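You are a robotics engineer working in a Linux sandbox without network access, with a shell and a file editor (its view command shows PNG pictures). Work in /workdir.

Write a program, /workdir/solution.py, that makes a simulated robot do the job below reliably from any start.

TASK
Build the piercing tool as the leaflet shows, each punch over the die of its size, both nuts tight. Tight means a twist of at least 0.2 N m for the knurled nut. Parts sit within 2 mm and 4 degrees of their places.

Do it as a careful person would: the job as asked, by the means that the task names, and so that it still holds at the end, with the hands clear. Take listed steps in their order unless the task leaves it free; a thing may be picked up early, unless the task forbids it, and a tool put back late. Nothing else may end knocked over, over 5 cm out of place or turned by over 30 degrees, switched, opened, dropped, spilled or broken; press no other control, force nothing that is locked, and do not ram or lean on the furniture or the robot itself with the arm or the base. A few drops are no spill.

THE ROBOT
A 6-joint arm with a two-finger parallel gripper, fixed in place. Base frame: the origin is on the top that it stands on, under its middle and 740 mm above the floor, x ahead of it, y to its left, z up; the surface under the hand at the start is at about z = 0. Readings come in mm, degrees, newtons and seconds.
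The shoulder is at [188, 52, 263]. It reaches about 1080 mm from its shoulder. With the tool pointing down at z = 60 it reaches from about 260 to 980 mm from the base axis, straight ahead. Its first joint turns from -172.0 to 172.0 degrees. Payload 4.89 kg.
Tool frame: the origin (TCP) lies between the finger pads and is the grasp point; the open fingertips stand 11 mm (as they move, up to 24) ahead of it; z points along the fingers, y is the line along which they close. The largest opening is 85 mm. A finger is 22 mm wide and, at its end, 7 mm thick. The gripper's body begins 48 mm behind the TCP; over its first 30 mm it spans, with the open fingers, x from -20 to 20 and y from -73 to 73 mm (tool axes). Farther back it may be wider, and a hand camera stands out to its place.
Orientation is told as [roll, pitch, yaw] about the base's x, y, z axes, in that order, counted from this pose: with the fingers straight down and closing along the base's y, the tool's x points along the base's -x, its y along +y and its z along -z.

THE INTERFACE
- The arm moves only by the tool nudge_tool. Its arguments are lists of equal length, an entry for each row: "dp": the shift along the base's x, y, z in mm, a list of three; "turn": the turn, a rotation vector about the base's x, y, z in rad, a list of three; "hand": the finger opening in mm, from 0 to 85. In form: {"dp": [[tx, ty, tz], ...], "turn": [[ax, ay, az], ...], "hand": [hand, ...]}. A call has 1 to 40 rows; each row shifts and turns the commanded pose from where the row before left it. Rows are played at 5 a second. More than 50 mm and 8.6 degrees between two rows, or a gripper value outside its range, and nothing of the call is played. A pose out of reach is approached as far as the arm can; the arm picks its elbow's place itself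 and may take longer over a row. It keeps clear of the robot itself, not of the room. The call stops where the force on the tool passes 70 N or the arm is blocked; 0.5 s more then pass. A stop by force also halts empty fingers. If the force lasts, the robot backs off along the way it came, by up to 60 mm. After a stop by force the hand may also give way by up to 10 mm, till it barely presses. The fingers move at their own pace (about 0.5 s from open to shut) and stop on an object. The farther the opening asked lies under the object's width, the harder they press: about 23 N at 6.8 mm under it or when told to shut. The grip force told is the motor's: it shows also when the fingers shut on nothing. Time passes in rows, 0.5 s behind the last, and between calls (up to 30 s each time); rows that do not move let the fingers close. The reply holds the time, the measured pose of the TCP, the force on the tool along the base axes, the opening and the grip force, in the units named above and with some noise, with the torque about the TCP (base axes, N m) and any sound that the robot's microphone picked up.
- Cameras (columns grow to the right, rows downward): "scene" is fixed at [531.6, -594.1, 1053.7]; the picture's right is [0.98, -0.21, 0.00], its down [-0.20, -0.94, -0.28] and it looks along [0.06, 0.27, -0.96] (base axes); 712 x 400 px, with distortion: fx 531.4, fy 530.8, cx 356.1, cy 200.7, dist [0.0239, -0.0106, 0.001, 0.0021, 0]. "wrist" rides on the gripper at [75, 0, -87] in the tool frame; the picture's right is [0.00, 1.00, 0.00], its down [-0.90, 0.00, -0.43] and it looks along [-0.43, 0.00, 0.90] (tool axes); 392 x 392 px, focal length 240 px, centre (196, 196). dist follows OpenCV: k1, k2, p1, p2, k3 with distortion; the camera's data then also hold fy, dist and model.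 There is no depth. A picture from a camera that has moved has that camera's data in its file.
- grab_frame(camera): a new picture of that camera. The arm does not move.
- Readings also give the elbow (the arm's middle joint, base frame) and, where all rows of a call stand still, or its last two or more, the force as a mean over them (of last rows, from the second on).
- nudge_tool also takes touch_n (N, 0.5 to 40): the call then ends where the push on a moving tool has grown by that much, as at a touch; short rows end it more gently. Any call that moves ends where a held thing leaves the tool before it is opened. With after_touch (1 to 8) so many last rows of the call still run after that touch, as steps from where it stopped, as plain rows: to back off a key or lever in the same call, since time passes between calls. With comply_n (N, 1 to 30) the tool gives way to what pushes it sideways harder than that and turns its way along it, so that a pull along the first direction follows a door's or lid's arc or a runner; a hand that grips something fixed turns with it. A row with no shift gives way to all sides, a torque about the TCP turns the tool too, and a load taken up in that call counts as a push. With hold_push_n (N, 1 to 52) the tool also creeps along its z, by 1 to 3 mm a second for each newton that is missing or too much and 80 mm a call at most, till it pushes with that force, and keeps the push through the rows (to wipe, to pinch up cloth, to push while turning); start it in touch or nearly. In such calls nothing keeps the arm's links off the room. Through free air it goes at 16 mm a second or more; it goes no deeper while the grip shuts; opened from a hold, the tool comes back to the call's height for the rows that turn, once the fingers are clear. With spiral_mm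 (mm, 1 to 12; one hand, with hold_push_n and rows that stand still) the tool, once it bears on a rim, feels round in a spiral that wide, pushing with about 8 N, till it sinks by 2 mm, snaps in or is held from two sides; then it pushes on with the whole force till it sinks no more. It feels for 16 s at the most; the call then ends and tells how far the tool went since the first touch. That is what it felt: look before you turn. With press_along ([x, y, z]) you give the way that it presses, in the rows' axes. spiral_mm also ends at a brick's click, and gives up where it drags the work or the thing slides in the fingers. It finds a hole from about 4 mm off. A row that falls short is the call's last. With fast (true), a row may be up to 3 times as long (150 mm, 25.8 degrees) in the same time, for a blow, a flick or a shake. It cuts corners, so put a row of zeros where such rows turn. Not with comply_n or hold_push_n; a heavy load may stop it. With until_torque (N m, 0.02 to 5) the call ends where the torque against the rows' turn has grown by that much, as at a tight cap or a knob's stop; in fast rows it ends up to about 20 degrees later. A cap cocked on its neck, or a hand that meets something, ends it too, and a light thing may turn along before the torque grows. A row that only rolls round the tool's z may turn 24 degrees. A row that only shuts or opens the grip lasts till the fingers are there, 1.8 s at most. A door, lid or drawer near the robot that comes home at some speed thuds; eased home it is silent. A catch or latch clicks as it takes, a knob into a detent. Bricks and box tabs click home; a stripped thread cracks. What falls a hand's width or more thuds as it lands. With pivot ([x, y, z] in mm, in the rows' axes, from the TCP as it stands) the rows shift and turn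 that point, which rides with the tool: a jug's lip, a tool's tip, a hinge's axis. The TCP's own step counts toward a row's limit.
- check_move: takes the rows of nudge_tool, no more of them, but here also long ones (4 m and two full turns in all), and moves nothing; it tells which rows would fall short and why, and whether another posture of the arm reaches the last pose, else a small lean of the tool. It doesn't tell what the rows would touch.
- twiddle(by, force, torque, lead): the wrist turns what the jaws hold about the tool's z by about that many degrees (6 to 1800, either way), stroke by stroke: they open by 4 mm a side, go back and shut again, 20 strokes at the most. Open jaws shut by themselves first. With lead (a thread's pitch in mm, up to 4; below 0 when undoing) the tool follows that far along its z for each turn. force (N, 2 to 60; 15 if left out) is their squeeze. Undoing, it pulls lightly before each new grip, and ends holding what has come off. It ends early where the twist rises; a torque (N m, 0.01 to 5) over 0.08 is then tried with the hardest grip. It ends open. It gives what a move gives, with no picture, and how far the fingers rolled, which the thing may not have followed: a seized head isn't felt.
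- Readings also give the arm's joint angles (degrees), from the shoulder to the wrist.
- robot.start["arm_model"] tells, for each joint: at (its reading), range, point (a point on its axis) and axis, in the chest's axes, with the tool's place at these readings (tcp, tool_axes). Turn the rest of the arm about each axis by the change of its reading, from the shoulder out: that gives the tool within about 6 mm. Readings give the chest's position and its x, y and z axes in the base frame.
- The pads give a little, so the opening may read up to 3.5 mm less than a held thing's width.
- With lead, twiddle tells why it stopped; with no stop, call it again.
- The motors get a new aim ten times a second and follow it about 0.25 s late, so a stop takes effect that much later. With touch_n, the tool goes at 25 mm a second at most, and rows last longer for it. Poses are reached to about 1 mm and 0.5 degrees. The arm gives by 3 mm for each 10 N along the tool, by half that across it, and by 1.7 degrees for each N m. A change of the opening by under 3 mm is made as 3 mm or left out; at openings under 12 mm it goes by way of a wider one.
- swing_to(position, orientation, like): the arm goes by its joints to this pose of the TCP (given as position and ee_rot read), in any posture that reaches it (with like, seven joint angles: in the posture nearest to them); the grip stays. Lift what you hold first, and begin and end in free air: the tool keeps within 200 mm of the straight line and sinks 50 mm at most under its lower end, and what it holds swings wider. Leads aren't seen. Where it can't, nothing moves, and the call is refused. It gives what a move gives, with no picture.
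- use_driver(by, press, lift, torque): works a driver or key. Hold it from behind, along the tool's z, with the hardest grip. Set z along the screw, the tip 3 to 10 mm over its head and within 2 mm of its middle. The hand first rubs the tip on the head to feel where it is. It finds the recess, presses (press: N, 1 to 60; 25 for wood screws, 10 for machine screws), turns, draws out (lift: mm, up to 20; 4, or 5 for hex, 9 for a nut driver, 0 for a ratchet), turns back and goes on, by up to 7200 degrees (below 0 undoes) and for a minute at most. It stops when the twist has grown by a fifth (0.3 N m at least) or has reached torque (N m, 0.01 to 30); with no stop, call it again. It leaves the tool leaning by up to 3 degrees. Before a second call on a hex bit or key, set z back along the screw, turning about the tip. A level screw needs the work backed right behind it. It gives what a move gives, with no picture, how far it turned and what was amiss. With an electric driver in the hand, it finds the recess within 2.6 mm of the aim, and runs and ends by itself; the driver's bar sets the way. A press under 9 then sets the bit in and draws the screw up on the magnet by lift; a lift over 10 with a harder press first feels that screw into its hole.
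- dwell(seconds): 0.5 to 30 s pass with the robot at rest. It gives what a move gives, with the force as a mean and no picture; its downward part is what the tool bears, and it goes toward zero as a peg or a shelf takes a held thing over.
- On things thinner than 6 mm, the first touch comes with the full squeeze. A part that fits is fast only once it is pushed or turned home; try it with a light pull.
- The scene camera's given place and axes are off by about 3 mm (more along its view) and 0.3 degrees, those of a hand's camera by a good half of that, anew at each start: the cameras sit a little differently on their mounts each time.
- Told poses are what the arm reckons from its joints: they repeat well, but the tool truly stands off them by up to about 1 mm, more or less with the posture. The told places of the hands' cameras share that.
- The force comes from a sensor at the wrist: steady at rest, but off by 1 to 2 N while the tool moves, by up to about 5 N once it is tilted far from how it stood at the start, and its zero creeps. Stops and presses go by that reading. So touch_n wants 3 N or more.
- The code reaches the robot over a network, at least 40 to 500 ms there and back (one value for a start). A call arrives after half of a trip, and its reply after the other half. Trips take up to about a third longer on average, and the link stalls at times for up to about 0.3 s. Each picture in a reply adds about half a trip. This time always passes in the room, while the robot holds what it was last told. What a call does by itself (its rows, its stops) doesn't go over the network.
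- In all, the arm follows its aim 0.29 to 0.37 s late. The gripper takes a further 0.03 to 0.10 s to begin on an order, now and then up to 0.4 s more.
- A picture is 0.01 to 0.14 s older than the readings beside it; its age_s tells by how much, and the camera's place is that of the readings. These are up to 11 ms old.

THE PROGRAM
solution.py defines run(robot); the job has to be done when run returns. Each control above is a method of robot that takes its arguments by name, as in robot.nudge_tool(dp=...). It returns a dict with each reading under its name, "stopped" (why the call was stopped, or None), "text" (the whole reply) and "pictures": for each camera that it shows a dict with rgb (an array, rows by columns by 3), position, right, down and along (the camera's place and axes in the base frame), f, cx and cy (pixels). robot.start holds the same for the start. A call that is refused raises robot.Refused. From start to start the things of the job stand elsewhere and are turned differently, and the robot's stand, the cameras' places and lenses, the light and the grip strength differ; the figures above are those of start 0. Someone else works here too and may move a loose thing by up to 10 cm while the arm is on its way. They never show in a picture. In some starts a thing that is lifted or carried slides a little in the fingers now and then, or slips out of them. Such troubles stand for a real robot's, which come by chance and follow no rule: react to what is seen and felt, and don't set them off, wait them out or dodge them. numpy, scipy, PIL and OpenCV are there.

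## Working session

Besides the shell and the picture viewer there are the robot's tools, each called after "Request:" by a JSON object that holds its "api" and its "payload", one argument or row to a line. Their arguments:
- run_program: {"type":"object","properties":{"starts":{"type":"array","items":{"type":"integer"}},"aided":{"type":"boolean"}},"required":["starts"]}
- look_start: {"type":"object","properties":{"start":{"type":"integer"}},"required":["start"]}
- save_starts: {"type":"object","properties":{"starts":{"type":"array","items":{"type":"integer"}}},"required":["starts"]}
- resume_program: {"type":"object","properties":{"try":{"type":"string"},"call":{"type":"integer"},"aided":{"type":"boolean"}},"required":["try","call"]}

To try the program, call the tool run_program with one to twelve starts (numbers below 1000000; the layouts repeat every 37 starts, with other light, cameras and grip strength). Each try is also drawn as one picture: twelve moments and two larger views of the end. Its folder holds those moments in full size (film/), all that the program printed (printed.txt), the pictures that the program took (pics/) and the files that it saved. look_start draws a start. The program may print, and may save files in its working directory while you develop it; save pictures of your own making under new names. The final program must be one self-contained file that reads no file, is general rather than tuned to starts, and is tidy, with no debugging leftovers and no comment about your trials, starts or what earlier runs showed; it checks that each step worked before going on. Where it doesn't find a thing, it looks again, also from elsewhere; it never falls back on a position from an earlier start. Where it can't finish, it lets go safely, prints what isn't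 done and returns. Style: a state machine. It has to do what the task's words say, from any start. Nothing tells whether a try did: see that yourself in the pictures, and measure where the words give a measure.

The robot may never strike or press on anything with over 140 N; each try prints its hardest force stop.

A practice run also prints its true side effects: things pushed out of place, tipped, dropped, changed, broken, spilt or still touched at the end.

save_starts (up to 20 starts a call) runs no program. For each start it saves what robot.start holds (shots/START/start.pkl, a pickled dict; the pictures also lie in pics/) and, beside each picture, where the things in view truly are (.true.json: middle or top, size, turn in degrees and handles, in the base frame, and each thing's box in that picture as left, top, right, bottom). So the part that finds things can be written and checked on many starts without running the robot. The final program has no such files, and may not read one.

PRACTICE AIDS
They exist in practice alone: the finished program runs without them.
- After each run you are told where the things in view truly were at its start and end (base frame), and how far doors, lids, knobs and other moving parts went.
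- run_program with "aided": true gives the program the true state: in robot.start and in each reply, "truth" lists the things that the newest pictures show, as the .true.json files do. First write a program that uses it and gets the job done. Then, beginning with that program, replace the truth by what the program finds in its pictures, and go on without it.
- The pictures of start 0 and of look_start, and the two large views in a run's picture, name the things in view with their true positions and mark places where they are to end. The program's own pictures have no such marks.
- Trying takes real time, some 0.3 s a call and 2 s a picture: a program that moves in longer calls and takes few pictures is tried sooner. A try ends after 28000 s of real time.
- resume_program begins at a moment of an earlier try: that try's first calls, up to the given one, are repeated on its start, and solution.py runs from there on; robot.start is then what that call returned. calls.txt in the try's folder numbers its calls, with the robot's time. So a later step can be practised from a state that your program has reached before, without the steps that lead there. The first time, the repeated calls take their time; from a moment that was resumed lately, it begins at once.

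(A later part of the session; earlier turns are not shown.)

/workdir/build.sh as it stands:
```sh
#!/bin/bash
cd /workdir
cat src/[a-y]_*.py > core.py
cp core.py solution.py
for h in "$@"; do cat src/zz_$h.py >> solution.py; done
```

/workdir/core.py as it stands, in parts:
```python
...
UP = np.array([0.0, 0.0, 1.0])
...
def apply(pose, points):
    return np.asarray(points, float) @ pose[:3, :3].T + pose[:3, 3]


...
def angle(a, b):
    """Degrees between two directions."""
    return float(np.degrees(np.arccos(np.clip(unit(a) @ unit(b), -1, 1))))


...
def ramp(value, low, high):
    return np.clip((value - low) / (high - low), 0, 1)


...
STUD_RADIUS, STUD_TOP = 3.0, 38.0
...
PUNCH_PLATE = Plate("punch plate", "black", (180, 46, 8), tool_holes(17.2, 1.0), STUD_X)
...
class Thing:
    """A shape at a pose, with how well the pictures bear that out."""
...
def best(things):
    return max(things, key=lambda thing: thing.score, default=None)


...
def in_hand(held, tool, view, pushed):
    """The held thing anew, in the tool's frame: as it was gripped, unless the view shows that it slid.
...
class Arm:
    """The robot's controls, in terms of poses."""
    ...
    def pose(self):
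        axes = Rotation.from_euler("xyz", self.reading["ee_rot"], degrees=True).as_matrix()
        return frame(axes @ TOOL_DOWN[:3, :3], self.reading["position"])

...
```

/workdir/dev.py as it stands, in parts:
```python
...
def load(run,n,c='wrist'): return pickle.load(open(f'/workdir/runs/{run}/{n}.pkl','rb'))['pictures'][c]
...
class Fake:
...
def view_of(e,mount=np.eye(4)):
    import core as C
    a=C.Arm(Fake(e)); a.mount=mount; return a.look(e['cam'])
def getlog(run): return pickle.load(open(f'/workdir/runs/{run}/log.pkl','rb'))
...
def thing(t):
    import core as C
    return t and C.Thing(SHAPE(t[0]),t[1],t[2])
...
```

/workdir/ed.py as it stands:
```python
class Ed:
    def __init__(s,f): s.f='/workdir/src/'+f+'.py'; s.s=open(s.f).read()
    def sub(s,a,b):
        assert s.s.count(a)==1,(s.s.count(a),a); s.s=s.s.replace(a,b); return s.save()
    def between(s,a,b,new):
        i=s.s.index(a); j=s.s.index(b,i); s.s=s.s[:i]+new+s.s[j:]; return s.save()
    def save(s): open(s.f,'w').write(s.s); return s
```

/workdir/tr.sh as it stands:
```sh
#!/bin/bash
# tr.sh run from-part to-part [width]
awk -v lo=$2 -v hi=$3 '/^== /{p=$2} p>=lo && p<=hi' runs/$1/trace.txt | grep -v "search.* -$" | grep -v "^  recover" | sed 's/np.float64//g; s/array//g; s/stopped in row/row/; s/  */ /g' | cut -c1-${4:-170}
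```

```bash
cd /workdir && ./tr.sh 030_start49 12 12 180| head -40; echo;  ./tr.sh 030_start65 17 17 220| head -50
```

```text
== 12 medium punch #247 t=413.5
 sight #249-250 [213.5 -55.8 0. ] 0.78 err [-0.5 0.2 -0.5] tilt 0.0/0 lean 45 cost 7.9
 aim #253-256 held 0.81 d [ 5.7 -0. 8.8] 10.5 err [ 0.2 6. -3.2] tilt 10.2/1 | [plate 0.23 [ 330.1 -550.2 71. ]]
 aim #256-259 held 0.82 d [-0.1 -0. -0.1] 0.1 err [ 0.9 4.6 -3.5] tilt 0.4/10 | [plate 0.41 [ 330.6 -549.9 71. ]]
 #262 nudge [11] pos [330.2, -557.8, 149.1] F [1.2, 0.4, 1.2] o 14.9 g 23.3 | row 9: touch 
 #264 nudge [7] pos [332.4, -558.7, 148.8] F [0.7, 0.7, 2.3] o 14.9 g 23.8 | row 8: touch 
 #266 nudge [7] pos [329.5, -556.5, 148.6] F [0.8, 0.2, 3.0] o 14.9 g 23.7 | row 8: touch 
 #268 nudge [7] pos [331.7, -556.6, 148.5] F [1.5, 0.9, 2.3] o 14.9 g 24.0 | row 7: touch 
 #270 nudge [7] pos [329.8, -558.8, 148.8] F [0.9, 1.4, 1.7] o 14.9 g 23.4 | row 7: touch 
 !! insert #259-270 t=459.4: the medium punch does not go home 
 aim #272-275 held 0.79 d [ 0. -0. -0.] 0.0 err [ 0.2 4. -5.6] tilt 0.1/9 | [plate 0.42 [ 330.2 -549.9 71. ]]
 #278 nudge [15] pos [329.9, -557.9, 147.6] F [1.4, 1.4, 1.1] o 14.9 g 24.0 | row 9: touch 
 #280 nudge [7] pos [330.1, -559.6, 145.8] F [1.2, 0.6, 1.6] o 14.9 g 24.0 | row 8: touch 
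 #282 nudge [7] pos [330.5, -555.9, 145.1] F [1.3, 1.4, 1.9] o 14.9 g 23.8 | row 8: touch 
 #284 nudge [7] pos [331.8, -557.7, 145.5] F [1.1, 1.0, 2.4] o 14.9 g 23.6 | row 7: touch 
 #286 nudge [7] pos [327.7, -558.3, 145.8] F [1.4, 0.5, 2.2] o 14.9 g 24.0 | row 8: touch 
 !! insert #275-286 t=487.7: the medium punch does not go home 
 aim #288-288 
 #294 nudge [4] pos [199.0, -554.1, 67.4] F [1.4, 1.0, 0.3] o 14.9 g 23.5 | 
 stage #288-297 
 !! sight #299-300 t=510.9: the medium punch is not as it was 
 sight #304-305 [ 198.5 -549.3 4.5] 0.51 err [0.4 0.8 0.4] tilt 86.0/86 lean 31 cost 37.3
 #314 nudge [4] pos [200.6, -508.6, 58.0] F [1.8, 1.9, 3.0] o 14.9 g 23.9 | row 19: touch 
 stage #308-317 
 sight #319-320 [ 201.5 -487. 0.2] 0.60 err [ 0.5 2. -0.3] tilt 0.0/0 lean 0 cost 1.7
 aim #323-326 held 0.55 d [-0.1 -0.1 -0.1] 0.0 err [0.4 1.5 0.3] tilt 0.3/0 | [plate 0.68 [ 330.4 -549.3 71. ]]
 #329 nudge [7] pos [330.3, -551.1, 105.9] F [1.0, 0.3, 0.7] o 14.9 g 23.6 | row 23: touch 
 insert #326-329 short 0.5
 check #332-333 [punch 0.65 [ 330.1 -551.4 35.9]] [plate 0.81 [ 330.2 -549.5 71. ]] err [ 0.1 1.6 -0.6] tilt 0.0/0

== 17 #361 t=773.0
 #365 nudge [6] pos [596.0, -328.9, 130.9] F [0.0, -0.7, 0.1] o 37.6 g 0.1 | 
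 #366 twidd [720.0, 28.0, 1.0, 0.3] pos [594.6, -330.2, 129.6] F [-0.3, -0.9, -0.7] o 38.0 g 0.0 720.0 | 
 !! tighten #361-367 t=832.9: the nut is not tight yet [nut 0.75 [ 596. -329.3 100.2]]
 #373 nudge [6] pos [595.8, -329.7, 130.2] F [0.0, -1.2, 0.5] o 38.0 g 0.1 | 
 #374 twidd [720.0, 28.0, 1.0, 0.26] pos [595.2, -330.2, 130.1] F [0.0, -0.1, -0.1] o 37.6 g 0.1 429.0 | 
 #375 twidd [291.0, 28.0, 1.0, 0.26] pos [594.9, -330.7, 128.5] F [0.0, -1.2, -0.3] o 36.9 g 0.1 291.0 | 
 !! tighten #369-376 t=948.2: the nut is not tight yet [nut 0.74 [ 596.2 -329.9 99.5]]
 #382 nudge [6] pos [595.2, -330.3, 129.4] F [0.9, -1.3, -0.1] o 39.9 g 0.0 | 
 #383 twidd [720.0, 28.0, 1.0, 0.23] pos [595.4, -331.0, 128.4] F [0.4, -1.2, 0.6] o 37.6 g 0.1 579.0 | 
 #384 twidd [141.0, 28.0, 1.0, 0.23] pos [595.4, -330.8, 128.5] F [0.1, -0.8, -0.4] o 37.6 g 0.0 1.0 | the twist at the wrist rose to the torque asked for 
 tighten #378-385 [nut 0.79 [ 595.4 -330.7 98.1]] err [ 0.4 0.3 -0.9] tilt 0.0/0
 #389 nudge [6] pos [504.4, -328.6, 129.1] F [0.7, -0.9, 0.0] o 37.6 g 0.2 | 
 #390 twidd [720.0, 28.0, 1.0, 0.3] pos [504.1, -327.8, 128.7] F [0.6, -0.7, -0.3] o 37.2 g 0.0 215.0 | the twist at the wrist rose to the torque asked for 
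 tighten #385-391 [nut 0.49 [ 503.5 -328.5 98.2]] err [-0.5 -0.5 -1.8] tilt 0.0/0
 #395 nudge [6] pos [595.5, -330.8, 129.4] F [0.4, -1.0, 0.4] o 37.2 g 0.0 | 
 #396 twidd [720.0, 28.0, 1.0, 0.3] pos [595.8, -331.4, 128.7] F [1.0, -0.2, 0.2] o 37.6 g 0.0 720.0 | 
 !! tighten #391-397 t=1125.0: the nut is not tight yet [nut 0.68 [ 595.9 -330.6 98. ]]
 #403 nudge [6] pos [595.6, -330.4, 131.2] F [1.1, -1.0, 0.2] o 37.6 g 0.1 | 
 #404 twidd [720.0, 28.0, 1.0, 0.26] pos [595.4, -331.9, 130.0] F [0.4, -0.1, -0.3] o 37.6 g 0.1 720.0 | 
 !! tighten #399-405 t=1196.8: the nut is not tight yet [nut 0.71 [ 595.9 -330.8 99.1]]
 #411 nudge [6] pos [596.1, -330.9, 131.0] F [0.2, -0.7, -0.3] o 37.6 g 0.1 | 
 #412 twidd [720.0, 28.0, 1.0, 0.23] pos [596.3, -331.0, 131.1] F [0.0, -0.9, -0.2] o 36.9 g 0.1 1.0 | the twist at the wrist rose to the torque asked for 
 tighten #407-413 [nut 0.71 [ 596. -330.7 99.3]] err [-0.1 1.3 0.3] tilt 0.0/0
 #417 nudge [6] pos [503.7, -328.1, 129.7] F [0.3, -0.6, -0.1] o 39.5 g 0.0 | 
 #418 twidd [720.0, 28.0, 1.0, 0.3] pos [503.3, -328.1, 126.9] F [-0.1, -0.1, -0.8] o 38.0 g 0.0 720.0 | 
 !! tighten #413-419 t=1277.1: the nut is not tight yet [nut 0.68 [ 503.6 -327.8 97.9]]
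 #425 nudge [6] pos [503.9, -327.9, 129.4] F [0.3, 0.1, 0.2] o 37.6 g 0.0 | 
 #426 twidd [720.0, 28.0, 1.0, 0.26] pos [503.1, -326.8, 128.7] F [0.4, -1.5, 0.0] o 38.4 g 0.0 720.0 | 
 !! tighten #421-427 t=1349.1: the nut is not tight yet [nut 0.67 [ 503.8 -327.6 98.3]]
 #433 nudge [6] pos [504.4, -327.6, 129.7] F [0.0, -0.1, 0.3] o 38.0 g 0.1 | 
 #434 twidd [720.0, 28.0, 1.0, 0.23] pos [504.6, -327.8, 129.9] F [0.4, -0.2, -0.2] o 37.6 g 0.0 17.0 | the twist at the wrist rose to the torque asked for 
 tighten #429-435 [nut 0.68 [ 504. -327.6 98.7]] err [-0. 0.4 -0.3] tilt 0.0/0
 #442 nudge [6] pos [549.4, -330.3, 94.4] F [0.1, 0.3, 0.3] o 60.0 g 0.1 | 
 square #435-447 ([('guide p', [478.0, -328.0, 48.0], -34.0), ('guide p', [622.0, -331.0, 48.0], -12.0), ('punch p', [550.0, -330.0, 90.0], -2.0)], [(([ 549.6, -329.8]), (-0.2)), (([ 549.6, -329.9]), (-0.2))])
 square #447-450 ([('guide p', [478.0, -329.0, 48.0], -34.0), ('guide p', [622.0, -330.0, 48.0], -12.0), ('punch p', [550.0, -330.0, 90.0], 0.0)], [(([ 549.7, -329.7]), (-0.3)), (([ 549.6, -329.7]), (-0.5))])
 finish #450-451 
real 3300 cpu 62 sim 1392.4
```

```bash
cd /workdir && cat > t_ih.py <<'E'
from dev import *; import core as C, sys, multiprocessing as mp
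from core import *
cv2.setNumThreads(1); np.set_printoptions(precision=1,suppress=True,linewidth=200)
def collect(run):
    out=[]
    for e in getlog(run):
        if e['tag'] in('aim','stage') and e['held'] and e['truth'] and 'mount' in e:
            h=thing(e['held']); a=C.Arm(Fake(e)); m=Thing(h.shape,a.pose@h.pose).middle
            T=[t for t in e['truth'] if t['name']==h.shape.name and np.linalg.norm(m-t['centre'])<45]
            if T: out.append((run,{k:e[k] for k in('n','tag','cam','pic','state','mount','held')},T[0]))
    return out
if __name__=='__main__':
    runs=sorted(os.path.basename(d) for d in glob.glob('runs/0*') if os.path.exists(d+'/log.pkl') and int(d[5:8])>=18)
    D=sum(map(collect,runs),[]); print(len(D)); pickle.dump(D,open('tmp/inhand.pkl','wb'))
E
./py t_ih.py; cat > t_ih2.py <<'E'
from dev import *; import core as C, sys, multiprocessing as mp
from core import *
cv2.setNumThreads(1); np.set_printoptions(precision=1,suppress=True,linewidth=200)
D=pickle.load(open('tmp/inhand.pkl','rb'))
def one(k):
    run,e,t=D[k]; v=view_of(e,e['mount']); tool=C.Arm(Fake(e)).pose; h=thing(e['held']); S=[]
    j=C.judged
    def spy(*a): S.append(j(*a)); return S[-1]
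    C.judged=spy
    try: f=C.in_hand(h,tool,v,False)
    finally: C.judged=j
    kept,slid=S[0],best(S[1:])
    def err(x):
        mid=apply(x.pose,(0,0,(STUD_TOP if x.shape is PUNCH_PLATE else x.shape.height)/2)); tt=t['tilt']
        if isinstance(x.shape,Turned) and not x.shape.neck: tt=min(tt,180-tt)
        return float(np.linalg.norm(mid-t['centre'])),abs(angle(x.pose[:3,2],UP)-tt)
    return dict(k=k,run=run,n=e['n'],name=h.shape.name,lean=angle(tool[:3,2],-UP),kept=kept.score,slid=slid.score,chose=f.score!=kept.score,ek=err(kept),es=err(slid),d=angle(kept.pose[:3,2],slid.pose[:3,2]),dm=np.linalg.norm(kept.middle-slid.middle),view=angle(kept.middle-v.eye,-kept.pose[:3,2]))
if __name__=='__main__':
    with mp.Pool() as p: R=p.map(one,range(len(D)),10)
    pickle.dump(R,open('tmp/inhand_r.pkl','wb'))
    for r in R:
        if r['chose'] or r['ek'][1]>3.5 or r['ek'][0]>3.5:
            print(r['run'][:3],r['run'][9:],r['n'],r['name'].split()[-1],f"L{r['lean']:.0f} v{r['view']:.0f} kept {r['kept']:.2f} e{r['ek'][0]:.0f}/{r['ek'][1]:.0f} slid {r['slid']:.2f} e{r['es'][0]:.0f}/{r['es'][1]:.0f} d{r['dm']:.0f}/{r['d']:.0f}",'CHOSE' if r['chose'] else '', 'BAD' if r['chose']!=(sum(r['es'])<sum(r['ek'])) else '')
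E
time ./py t_ih2.py
```

```text
845
018 10 279 punch L38 v1 kept 0.54 e0/0 slid 0.66 e7/3 d7/3 CHOSE BAD
018 2 229 spring L0 v37 kept 0.32 e1/0 slid 0.45 e1/2 d2/2 CHOSE BAD
018 3 169 plate L0 v34 kept 0.52 e2/0 slid 0.68 e1/1 d3/0 CHOSE 
018 6 223 spring L48 v84 kept 0.39 e5/10 slid 0.39 e5/10 d0/0  BAD
018 6 255 punch L0 v30 kept 0.46 e1/0 slid 0.56 e1/2 d1/2 CHOSE BAD
018 7 170 plate L10 v44 kept 0.11 e3/30 slid 0.56 e1/1 d2/32 CHOSE 
018 8 168 plate L0 v34 kept 0.49 e2/1 slid 0.62 e1/1 d1/1 CHOSE 
018 8 200 spring L0 v36 kept 0.29 e1/1 slid 0.43 e2/5 d2/6 CHOSE BAD
018 8 250 punch L0 v30 kept 0.56 e0/0 slid 0.66 e1/0 d1/1 CHOSE BAD
022 12 115 pillar L0 v30 kept 0.16 e22/1 slid 0.28 e32/14 d11/15  
022 12 118 pillar L0 v30 kept 0.15 e22/2 slid 0.30 e30/12 d10/14  
022 12 121 pillar L0 v30 kept 0.10 e22/1 slid 0.31 e32/13 d11/15  
022 12 153 pillar L0 v31 kept 0.16 e20/1 slid 0.30 e30/12 d11/13  
022 12 156 pillar L0 v31 kept 0.18 e21/1 slid 0.31 e30/12 d10/13  
022 12 172 pillar L5 v28 kept 0.23 e12/0 slid 0.37 e11/3 d2/3 CHOSE BAD
022 12 204 pillar L0 v30 kept 0.18 e23/1 slid 0.29 e21/9 d4/9  
022 12 207 pillar L1 v30 kept 0.15 e23/1 slid 0.32 e24/63 d21/64  
022 12 210 pillar L0 v30 kept 0.12 e22/0 slid 0.31 e33/13 d11/13  
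022 12 242 pillar L0 v31 kept 0.15 e21/1 slid 0.30 e23/62 d20/63  
022 12 245 pillar L0 v31 kept 0.17 e21/1 slid 0.28 e20/8 d4/9  
022 12 248 pillar L7 v26 kept 0.36 e14/6 slid 0.36 e14/6 d0/0  BAD
022 12 280 pillar L0 v30 kept 0.15 e21/1 slid 0.31 e31/14 d11/14  
022 12 283 pillar L0 v30 kept 0.17 e21/1 slid 0.31 e29/12 d9/13  
022 12 286 pillar L0 v30 kept 0.11 e21/1 slid 0.31 e30/12 d9/13  
022 12 318 pillar L1 v31 kept 0.18 e23/1 slid 0.26 e30/5 d7/6  
022 12 321 pillar L1 v31 kept 0.14 e23/0 slid 0.29 e24/64 d21/65  
022 12 324 pillar L0 v31 kept 0.13 e23/1 slid 0.31 e23/9 d4/9  
022 12 356 pillar L0 v30 kept 0.17 e15/4 slid 0.36 e18/6 d5/10 CHOSE BAD
022 12 359 pillar L10 v21 kept 0.32 e17/6 slid 0.32 e17/6 d0/0  
022 12 375 pillar L10 v21 kept 0.39 e18/5 slid 0.38 e18/5 d0/0  BAD
022 12 407 pillar L0 v30 kept 0.17 e13/5 slid 0.33 e18/7 d7/12  
022 12 417 pillar L4 v30 kept 0.49 e1/1 slid 0.68 e0/0 d1/1 CHOSE 
022 12 434 pillar L5 v29 kept 0.14 e13/3 slid 0.35 e12/7 d1/10 CHOSE BAD
022 12 437 pillar L4 v38 kept 0.20 e12/13 slid 0.33 e12/4 d2/18  BAD
022 12 468 pillar L1 v30 kept 0.11 e28/1 slid 0.27 e35/14 d9/15  
022 16 151 bush L0 v33 kept 0.12 e9/2 slid 0.25 e7/92 d9/94  
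022 16 186 bush L0 v34 kept 0.11 e9/0 slid 0.31 e9/81 d6/80  
022 16 221 bush L0 v33 kept 0.08 e9/1 slid 0.31 e10/60 d6/61  
022 16 256 bush L0 v33 kept 0.07 e9/1 slid 0.30 e9/72 d6/74  
022 16 291 bush L0 v34 kept 0.15 e9/0 slid 0.34 e7/58 d6/58  
022 16 294 bush L0 v33 kept 0.15 e10/0 slid 0.31 e8/86 d7/86  
022 16 297 bush L0 v33 kept 0.14 e9/0 slid 0.38 e7/87 d7/87  
022 16 329 bush L0 v34 kept 0.14 e7/0 slid 0.30 e9/53 d4/53  
022 16 364 bush L0 v33 kept 0.10 e9/0 slid 0.27 e10/43 d4/43  
022 16 399 bush L0 v33 kept 0.08 e10/0 slid 0.31 e10/65 d6/64  
022 16 434 bush L0 v33 kept 0.12 e10/0 slid 0.30 e8/88 d7/88  
022 16 437 bush L1 v34 kept 0.54 e1/0 slid 0.69 e0/0 d1/2 CHOSE 
022 16 469 bush L0 v33 kept 0.12 e10/1 slid 0.34 e8/86 d7/87 CHOSE BAD
022 16 472 bush L9 v45 kept 0.39 e3/8 slid 0.54 e4/2 d1/6 CHOSE 
022 16 487 bush L0 v33 kept 0.50 e5/0 slid 0.52 e4/4 d1/4  
022 16 504 bush L0 v33 kept 0.15 e10/12 slid 0.29 e7/54 d7/66  
022 16 507 bush L0 v33 kept 0.17 e10/12 slid 0.31 e7/55 d7/67  
022 16 510 bush L0 v33 kept 0.15 e9/12 slid 0.38 e6/55 d7/67  
022 16 541 bush L0 v33 kept 0.06 e9/1 slid 0.39 e10/63 d5/64 CHOSE BAD
022 36 153 bush L0 v33 kept 0.13 e7/2 slid 0.30 e2/67 d7/70  
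022 36 156 bush L9 v43 kept 0.45 e13/7 slid 0.45 e13/6 d0/1  BAD
022 36 164 bush L8 v43 kept 0.46 e12/7 slid 0.46 e12/6 d0/0  BAD
022 36 172 bush L8 v43 kept 0.44 e12/7 slid 0.44 e12/6 d0/0  BAD
022 36 180 bush L9 v43 kept 0.42 e12/7 slid 0.44 e12/6 d0/1  BAD
022 36 188 bush L9 v43 kept 0.43 e12/7 slid 0.43 e12/7 d0/0  BAD
022 36 196 bush L9 v43 kept 0.43 e12/7 slid 0.44 e12/6 d0/1  BAD
022 36 204 bush L9 v43 kept 0.40 e12/7 slid 0.41 e12/6 d0/0  BAD
022 36 212 bush L9 v43 kept 0.46 e12/6 slid 0.46 e12/5 d0/0  BAD
022 36 220 bush L9 v43 kept 0.44 e13/7 slid 0.44 e13/6 d0/1  BAD
022 36 228 bush L9 v44 kept 0.45 e12/7 slid 0.45 e12/6 d0/1  BAD
022 36 236 bush L9 v44 kept 0.45 e12/6 slid 0.45 e12/5 d0/0  BAD
022 36 244 bush L9 v44 kept 0.47 e12/6 slid 0.47 e12/5 d0/1  BAD
022 36 252 bush L9 v43 kept 0.47 e12/7 slid 0.47 e12/6 d0/1  BAD
022 36 260 bush L9 v43 kept 0.50 e12/7 slid 0.51 e12/6 d0/1  BAD
022 36 268 bush L9 v43 kept 0.48 e12/6 slid 0.47 e12/5 d0/1  BAD
022 36 276 bush L9 v43 kept 0.47 e12/6 slid 0.47 e12/5 d0/1  BAD
022 36 284 bush L9 v43 kept 0.50 e13/6 slid 0.50 e13/6 d0/0  BAD
022 36 292 bush L9 v43 kept 0.50 e12/6 slid 0.50 e12/5 d0/1  BAD
022 36 300 bush L9 v43 kept 0.49 e12/6 slid 0.50 e12/5 d0/1  BAD
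022 36 308 bush L9 v43 kept 0.51 e12/6 slid 0.50 e12/6 d0/0  BAD
022 36 316 bush L9 v44 kept 0.46 e12/5 slid 0.46 e12/5 d0/1  BAD
022 36 324 bush L9 v44 kept 0.41 e12/6 slid 0.41 e12/5 d0/1  BAD
022 36 332 bush L9 v44 kept 0.45 e12/6 slid 0.46 e12/6 d0/0  BAD
022 36 339 bush L9 v44 kept 0.46 e12/6 slid 0.46 e12/5 d0/1  BAD
022 50 136 bush L45 v7 kept 0.44 e1/0 slid 0.56 e1/6 d1/6 CHOSE BAD
022 50 139 bush L51 v13 kept 0.47 e2/6 slid 0.58 e9/10 d8/17  
022 50 253 plate L0 v36 kept 0.56 e1/0 slid 0.67 e1/1 d1/0 CHOSE BAD
029 19 576 plate L0 v36 kept 0.78 e1/178 slid 0.79 e1/178 d0/0  BAD
029 19 592 plate L0 v35 kept 0.79 e0/180 slid 0.79 e0/180 d0/0  BAD
029 19 608 plate L0 v35 kept 0.78 e1/180 slid 0.78 e1/180 d0/0  BAD
029 19 624 plate L0 v34 kept 0.75 e1/176 slid 0.76 e1/176 d0/0  BAD
029 21 299 spring L55 v89 kept 0.27 e1/0 slid 0.40 e3/6 d2/6 CHOSE BAD
029 21 302 spring L61 v95 kept 0.38 e3/6 slid 0.38 e3/6 d0/0  
029 22 105 pillar L0 v30 kept 0.11 e20/10 slid 0.32 e14/8 d7/18  BAD
029 22 108 pillar L0 v31 kept 0.13 e21/10 slid 0.35 e14/8 d7/18 CHOSE 
029 22 111 pillar L18 v47 kept 0.30 e15/8 slid 0.36 e18/1 d8/9  BAD
029 22 127 pillar L18 v46 kept 0.34 e14/9 slid 0.43 e15/8 d0/1  BAD
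029 22 622 nut L20 v15 kept 0.52 e1/0 slid 0.68 e1/9 d1/9 CHOSE BAD
029 22 625 nut L29 v6 kept 0.74 e1/9 slid 0.74 e1/8 d0/0  BAD
029 31 267 bush L45 v79 kept 0.53 e1/4 slid 0.59 e1/3 d1/8  BAD
029 33 577 plate L0 v38 kept 0.56 e1/2 slid 0.75 e1/0 d0/2 CHOSE 
029 33 593 plate L5 v39 kept 0.36 e4/5 slid 0.74 e1/1 d4/4 CHOSE 
029 33 609 plate L9 v43 kept 0.20 e2/11 slid 0.64 e1/1 d3/11 CHOSE 
029 33 648 plate L0 v35 kept 0.13 e1/21 slid 0.65 e1/1 d1/20 CHOSE 
029 33 667 plate L20 v57 kept 0.50 e1/1 slid 0.62 e1/0 d0/1 CHOSE 
029 33 714 plate L2 v37 kept 0.11 e1/20 slid 0.69 e1/0 d0/19 CHOSE 
029 33 844 plate L2 v36 kept 0.49 e2/0 slid 0.75 e0/0 d2/1 CHOSE 
029 33 875 plate L0 v36 kept 0.23 e1/9 slid 0.74 e1/0 d1/9 CHOSE 
029 33 924 plate L0 v35 kept 0.16 e2/17 slid 0.72 e1/0 d1/19 CHOSE 
029 7 97 pillar L0 v32 kept 0.33 e4/1 slid 0.60 e0/0 d4/1 CHOSE 
030 37 205 spring L0 v37 kept 0.26 e1/0 slid 0.48 e2/2 d1/2 CHOSE BAD
030 37 221 spring L0 v37 kept 0.34 e1/1 slid 0.47 e3/6 d3/7 CHOSE BAD
030 37 224 spring L7 v43 kept 0.44 e4/7 slid 0.45 e4/7 d0/0  BAD
030 37 359 nut L0 v35 kept 0.33 e4/179 slid 0.68 e4/151 d3/28 CHOSE 
030 37 362 nut L28 v6 kept 0.70 e4/152 slid 0.71 e4/151 d1/0  
030 49 208 spring L20 v16 kept 0.35 e1/1 slid 0.49 e11/1 d10/1 CHOSE BAD
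030 49 256 punch L45 v5 kept 0.61 e1/1 slid 0.81 e7/9 d6/10 CHOSE BAD
030 49 259 punch L35 v3 kept 0.82 e6/10 slid 0.76 e6/10 d0/0  BAD
030 49 275 punch L35 v3 kept 0.79 e7/9 slid 0.81 e6/9 d1/0  BAD
030 49 291 punch L35 v3 kept 0.73 e9/6 slid 0.79 e8/6 d2/1  BAD
030 51 202 spring L0 v36 kept 0.38 e1/1 slid 0.52 e1/6 d2/7 CHOSE BAD
030 51 205 spring L6 v30 kept 0.49 e2/6 slid 0.49 e1/6 d0/1  BAD
030 51 229 spring L0 v36 kept 0.37 e1/1 slid 0.49 e1/5 d1/6 CHOSE BAD
030 65 194 spring L0 v36 kept 0.31 e1/0 slid 0.42 e2/10 d2/10 CHOSE BAD
030 65 197 spring L9 v26 kept 0.39 e2/9 slid 0.44 e12/10 d10/18  
030 69 227 spring L38 v1 kept 0.58 e0/1 slid 0.71 e2/3 d2/2 CHOSE BAD
030 69 291 plate L0 v36 kept 0.10 e28/29 slid 0.20 e36/28 d4/57  
030 69 294 plate L0 v36 kept 0.10 e28/29 slid 0.21 e36/29 d4/57  
030 69 297 plate L0 v36 kept 0.09 e29/29 slid 0.26 e36/28 d4/57  
030 69 300 plate L0 v36 kept 0.09 e28/28 slid 0.18 e34/33 d5/61  
030 69 385 plate L0 v37 kept 0.38 e4/1 slid 0.67 e5/72 d2/72  
030 69 401 plate L1 v36 kept 0.37 e3/1 slid 0.68 e1/1 d2/0 CHOSE 
034 37 352 nut L0 v34 kept 0.39 e2/178 slid 0.75 e3/150 d3/28 CHOSE 
034 37 355 nut L28 v6 kept 0.75 e3/152 slid 0.76 e3/151 d0/1  BAD
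036 37 372 nut L45 v9 kept 0.79 e1/2 slid 0.89 e2/13 d2/15 CHOSE BAD
036 37 375 nut L30 v5 kept 0.77 e2/13 slid 0.77 e1/1 d2/11  BAD
036 37 391 nut L30 v5 kept 0.77 e1/13 slid 0.77 e1/2 d2/11  BAD
real	2m31.453s
user	4m53.063s
sys	0m4.343s
```

```bash
cd /workdir && cat > tmp/e7.py <<'E'
from ed import Ed
e=Ed('c_bench')
e.sub('''    need = 0.1 + kept.score * (1 + ramp(angle(slid.pose[:3, 2], kept.pose[:3, 2]), 15, 45))
''','''    change = max(angle(slid.pose[:3, 2], kept.pose[:3, 2]), np.linalg.norm(slid.middle - kept.middle))
    need = 0.1 + kept.score * np.interp(change, (2, 5, 15, 45), (1, 1.35, 1.35, 2))
''')
e=Ed('f_job')
e.sub('''        self.troubles = Setback, robot.Refused
''','')
e.sub('''            except self.troubles as trouble:
                print(f"{state.__name__}: {trouble}")''','''            except Exception as trouble:
                print(f"{state.__name__}: {trouble}")''')
e.sub('''        except self.troubles as trouble:''','''        except Exception as trouble:''')
e.sub('''    def run(self):
''','''    def run(self):
        """Whatever cuts a state short, be it a setback or a refused call, leads to recovery and a new try."""
''')
e=Ed('zz_dev')
e.sub('''{str(e)[:80]} {seen()}"); raise''','''{str(e)[:80]} {seen()}" + ('' if isinstance(e, Setback) else 'EXC ' + traceback.format_exc())); raise''')
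E
./py tmp/e7.py && ./build.sh dev quick && awk 'length>120{print FILENAME": "FNR": "length}' src/[a-f]_*.py; python3 -m pyflakes core.py 2>&1 | head
```

```text
src/d_arm.py: 167: 122
src/f_job.py: 364: 123
python3.13: No module named pyflakes
```

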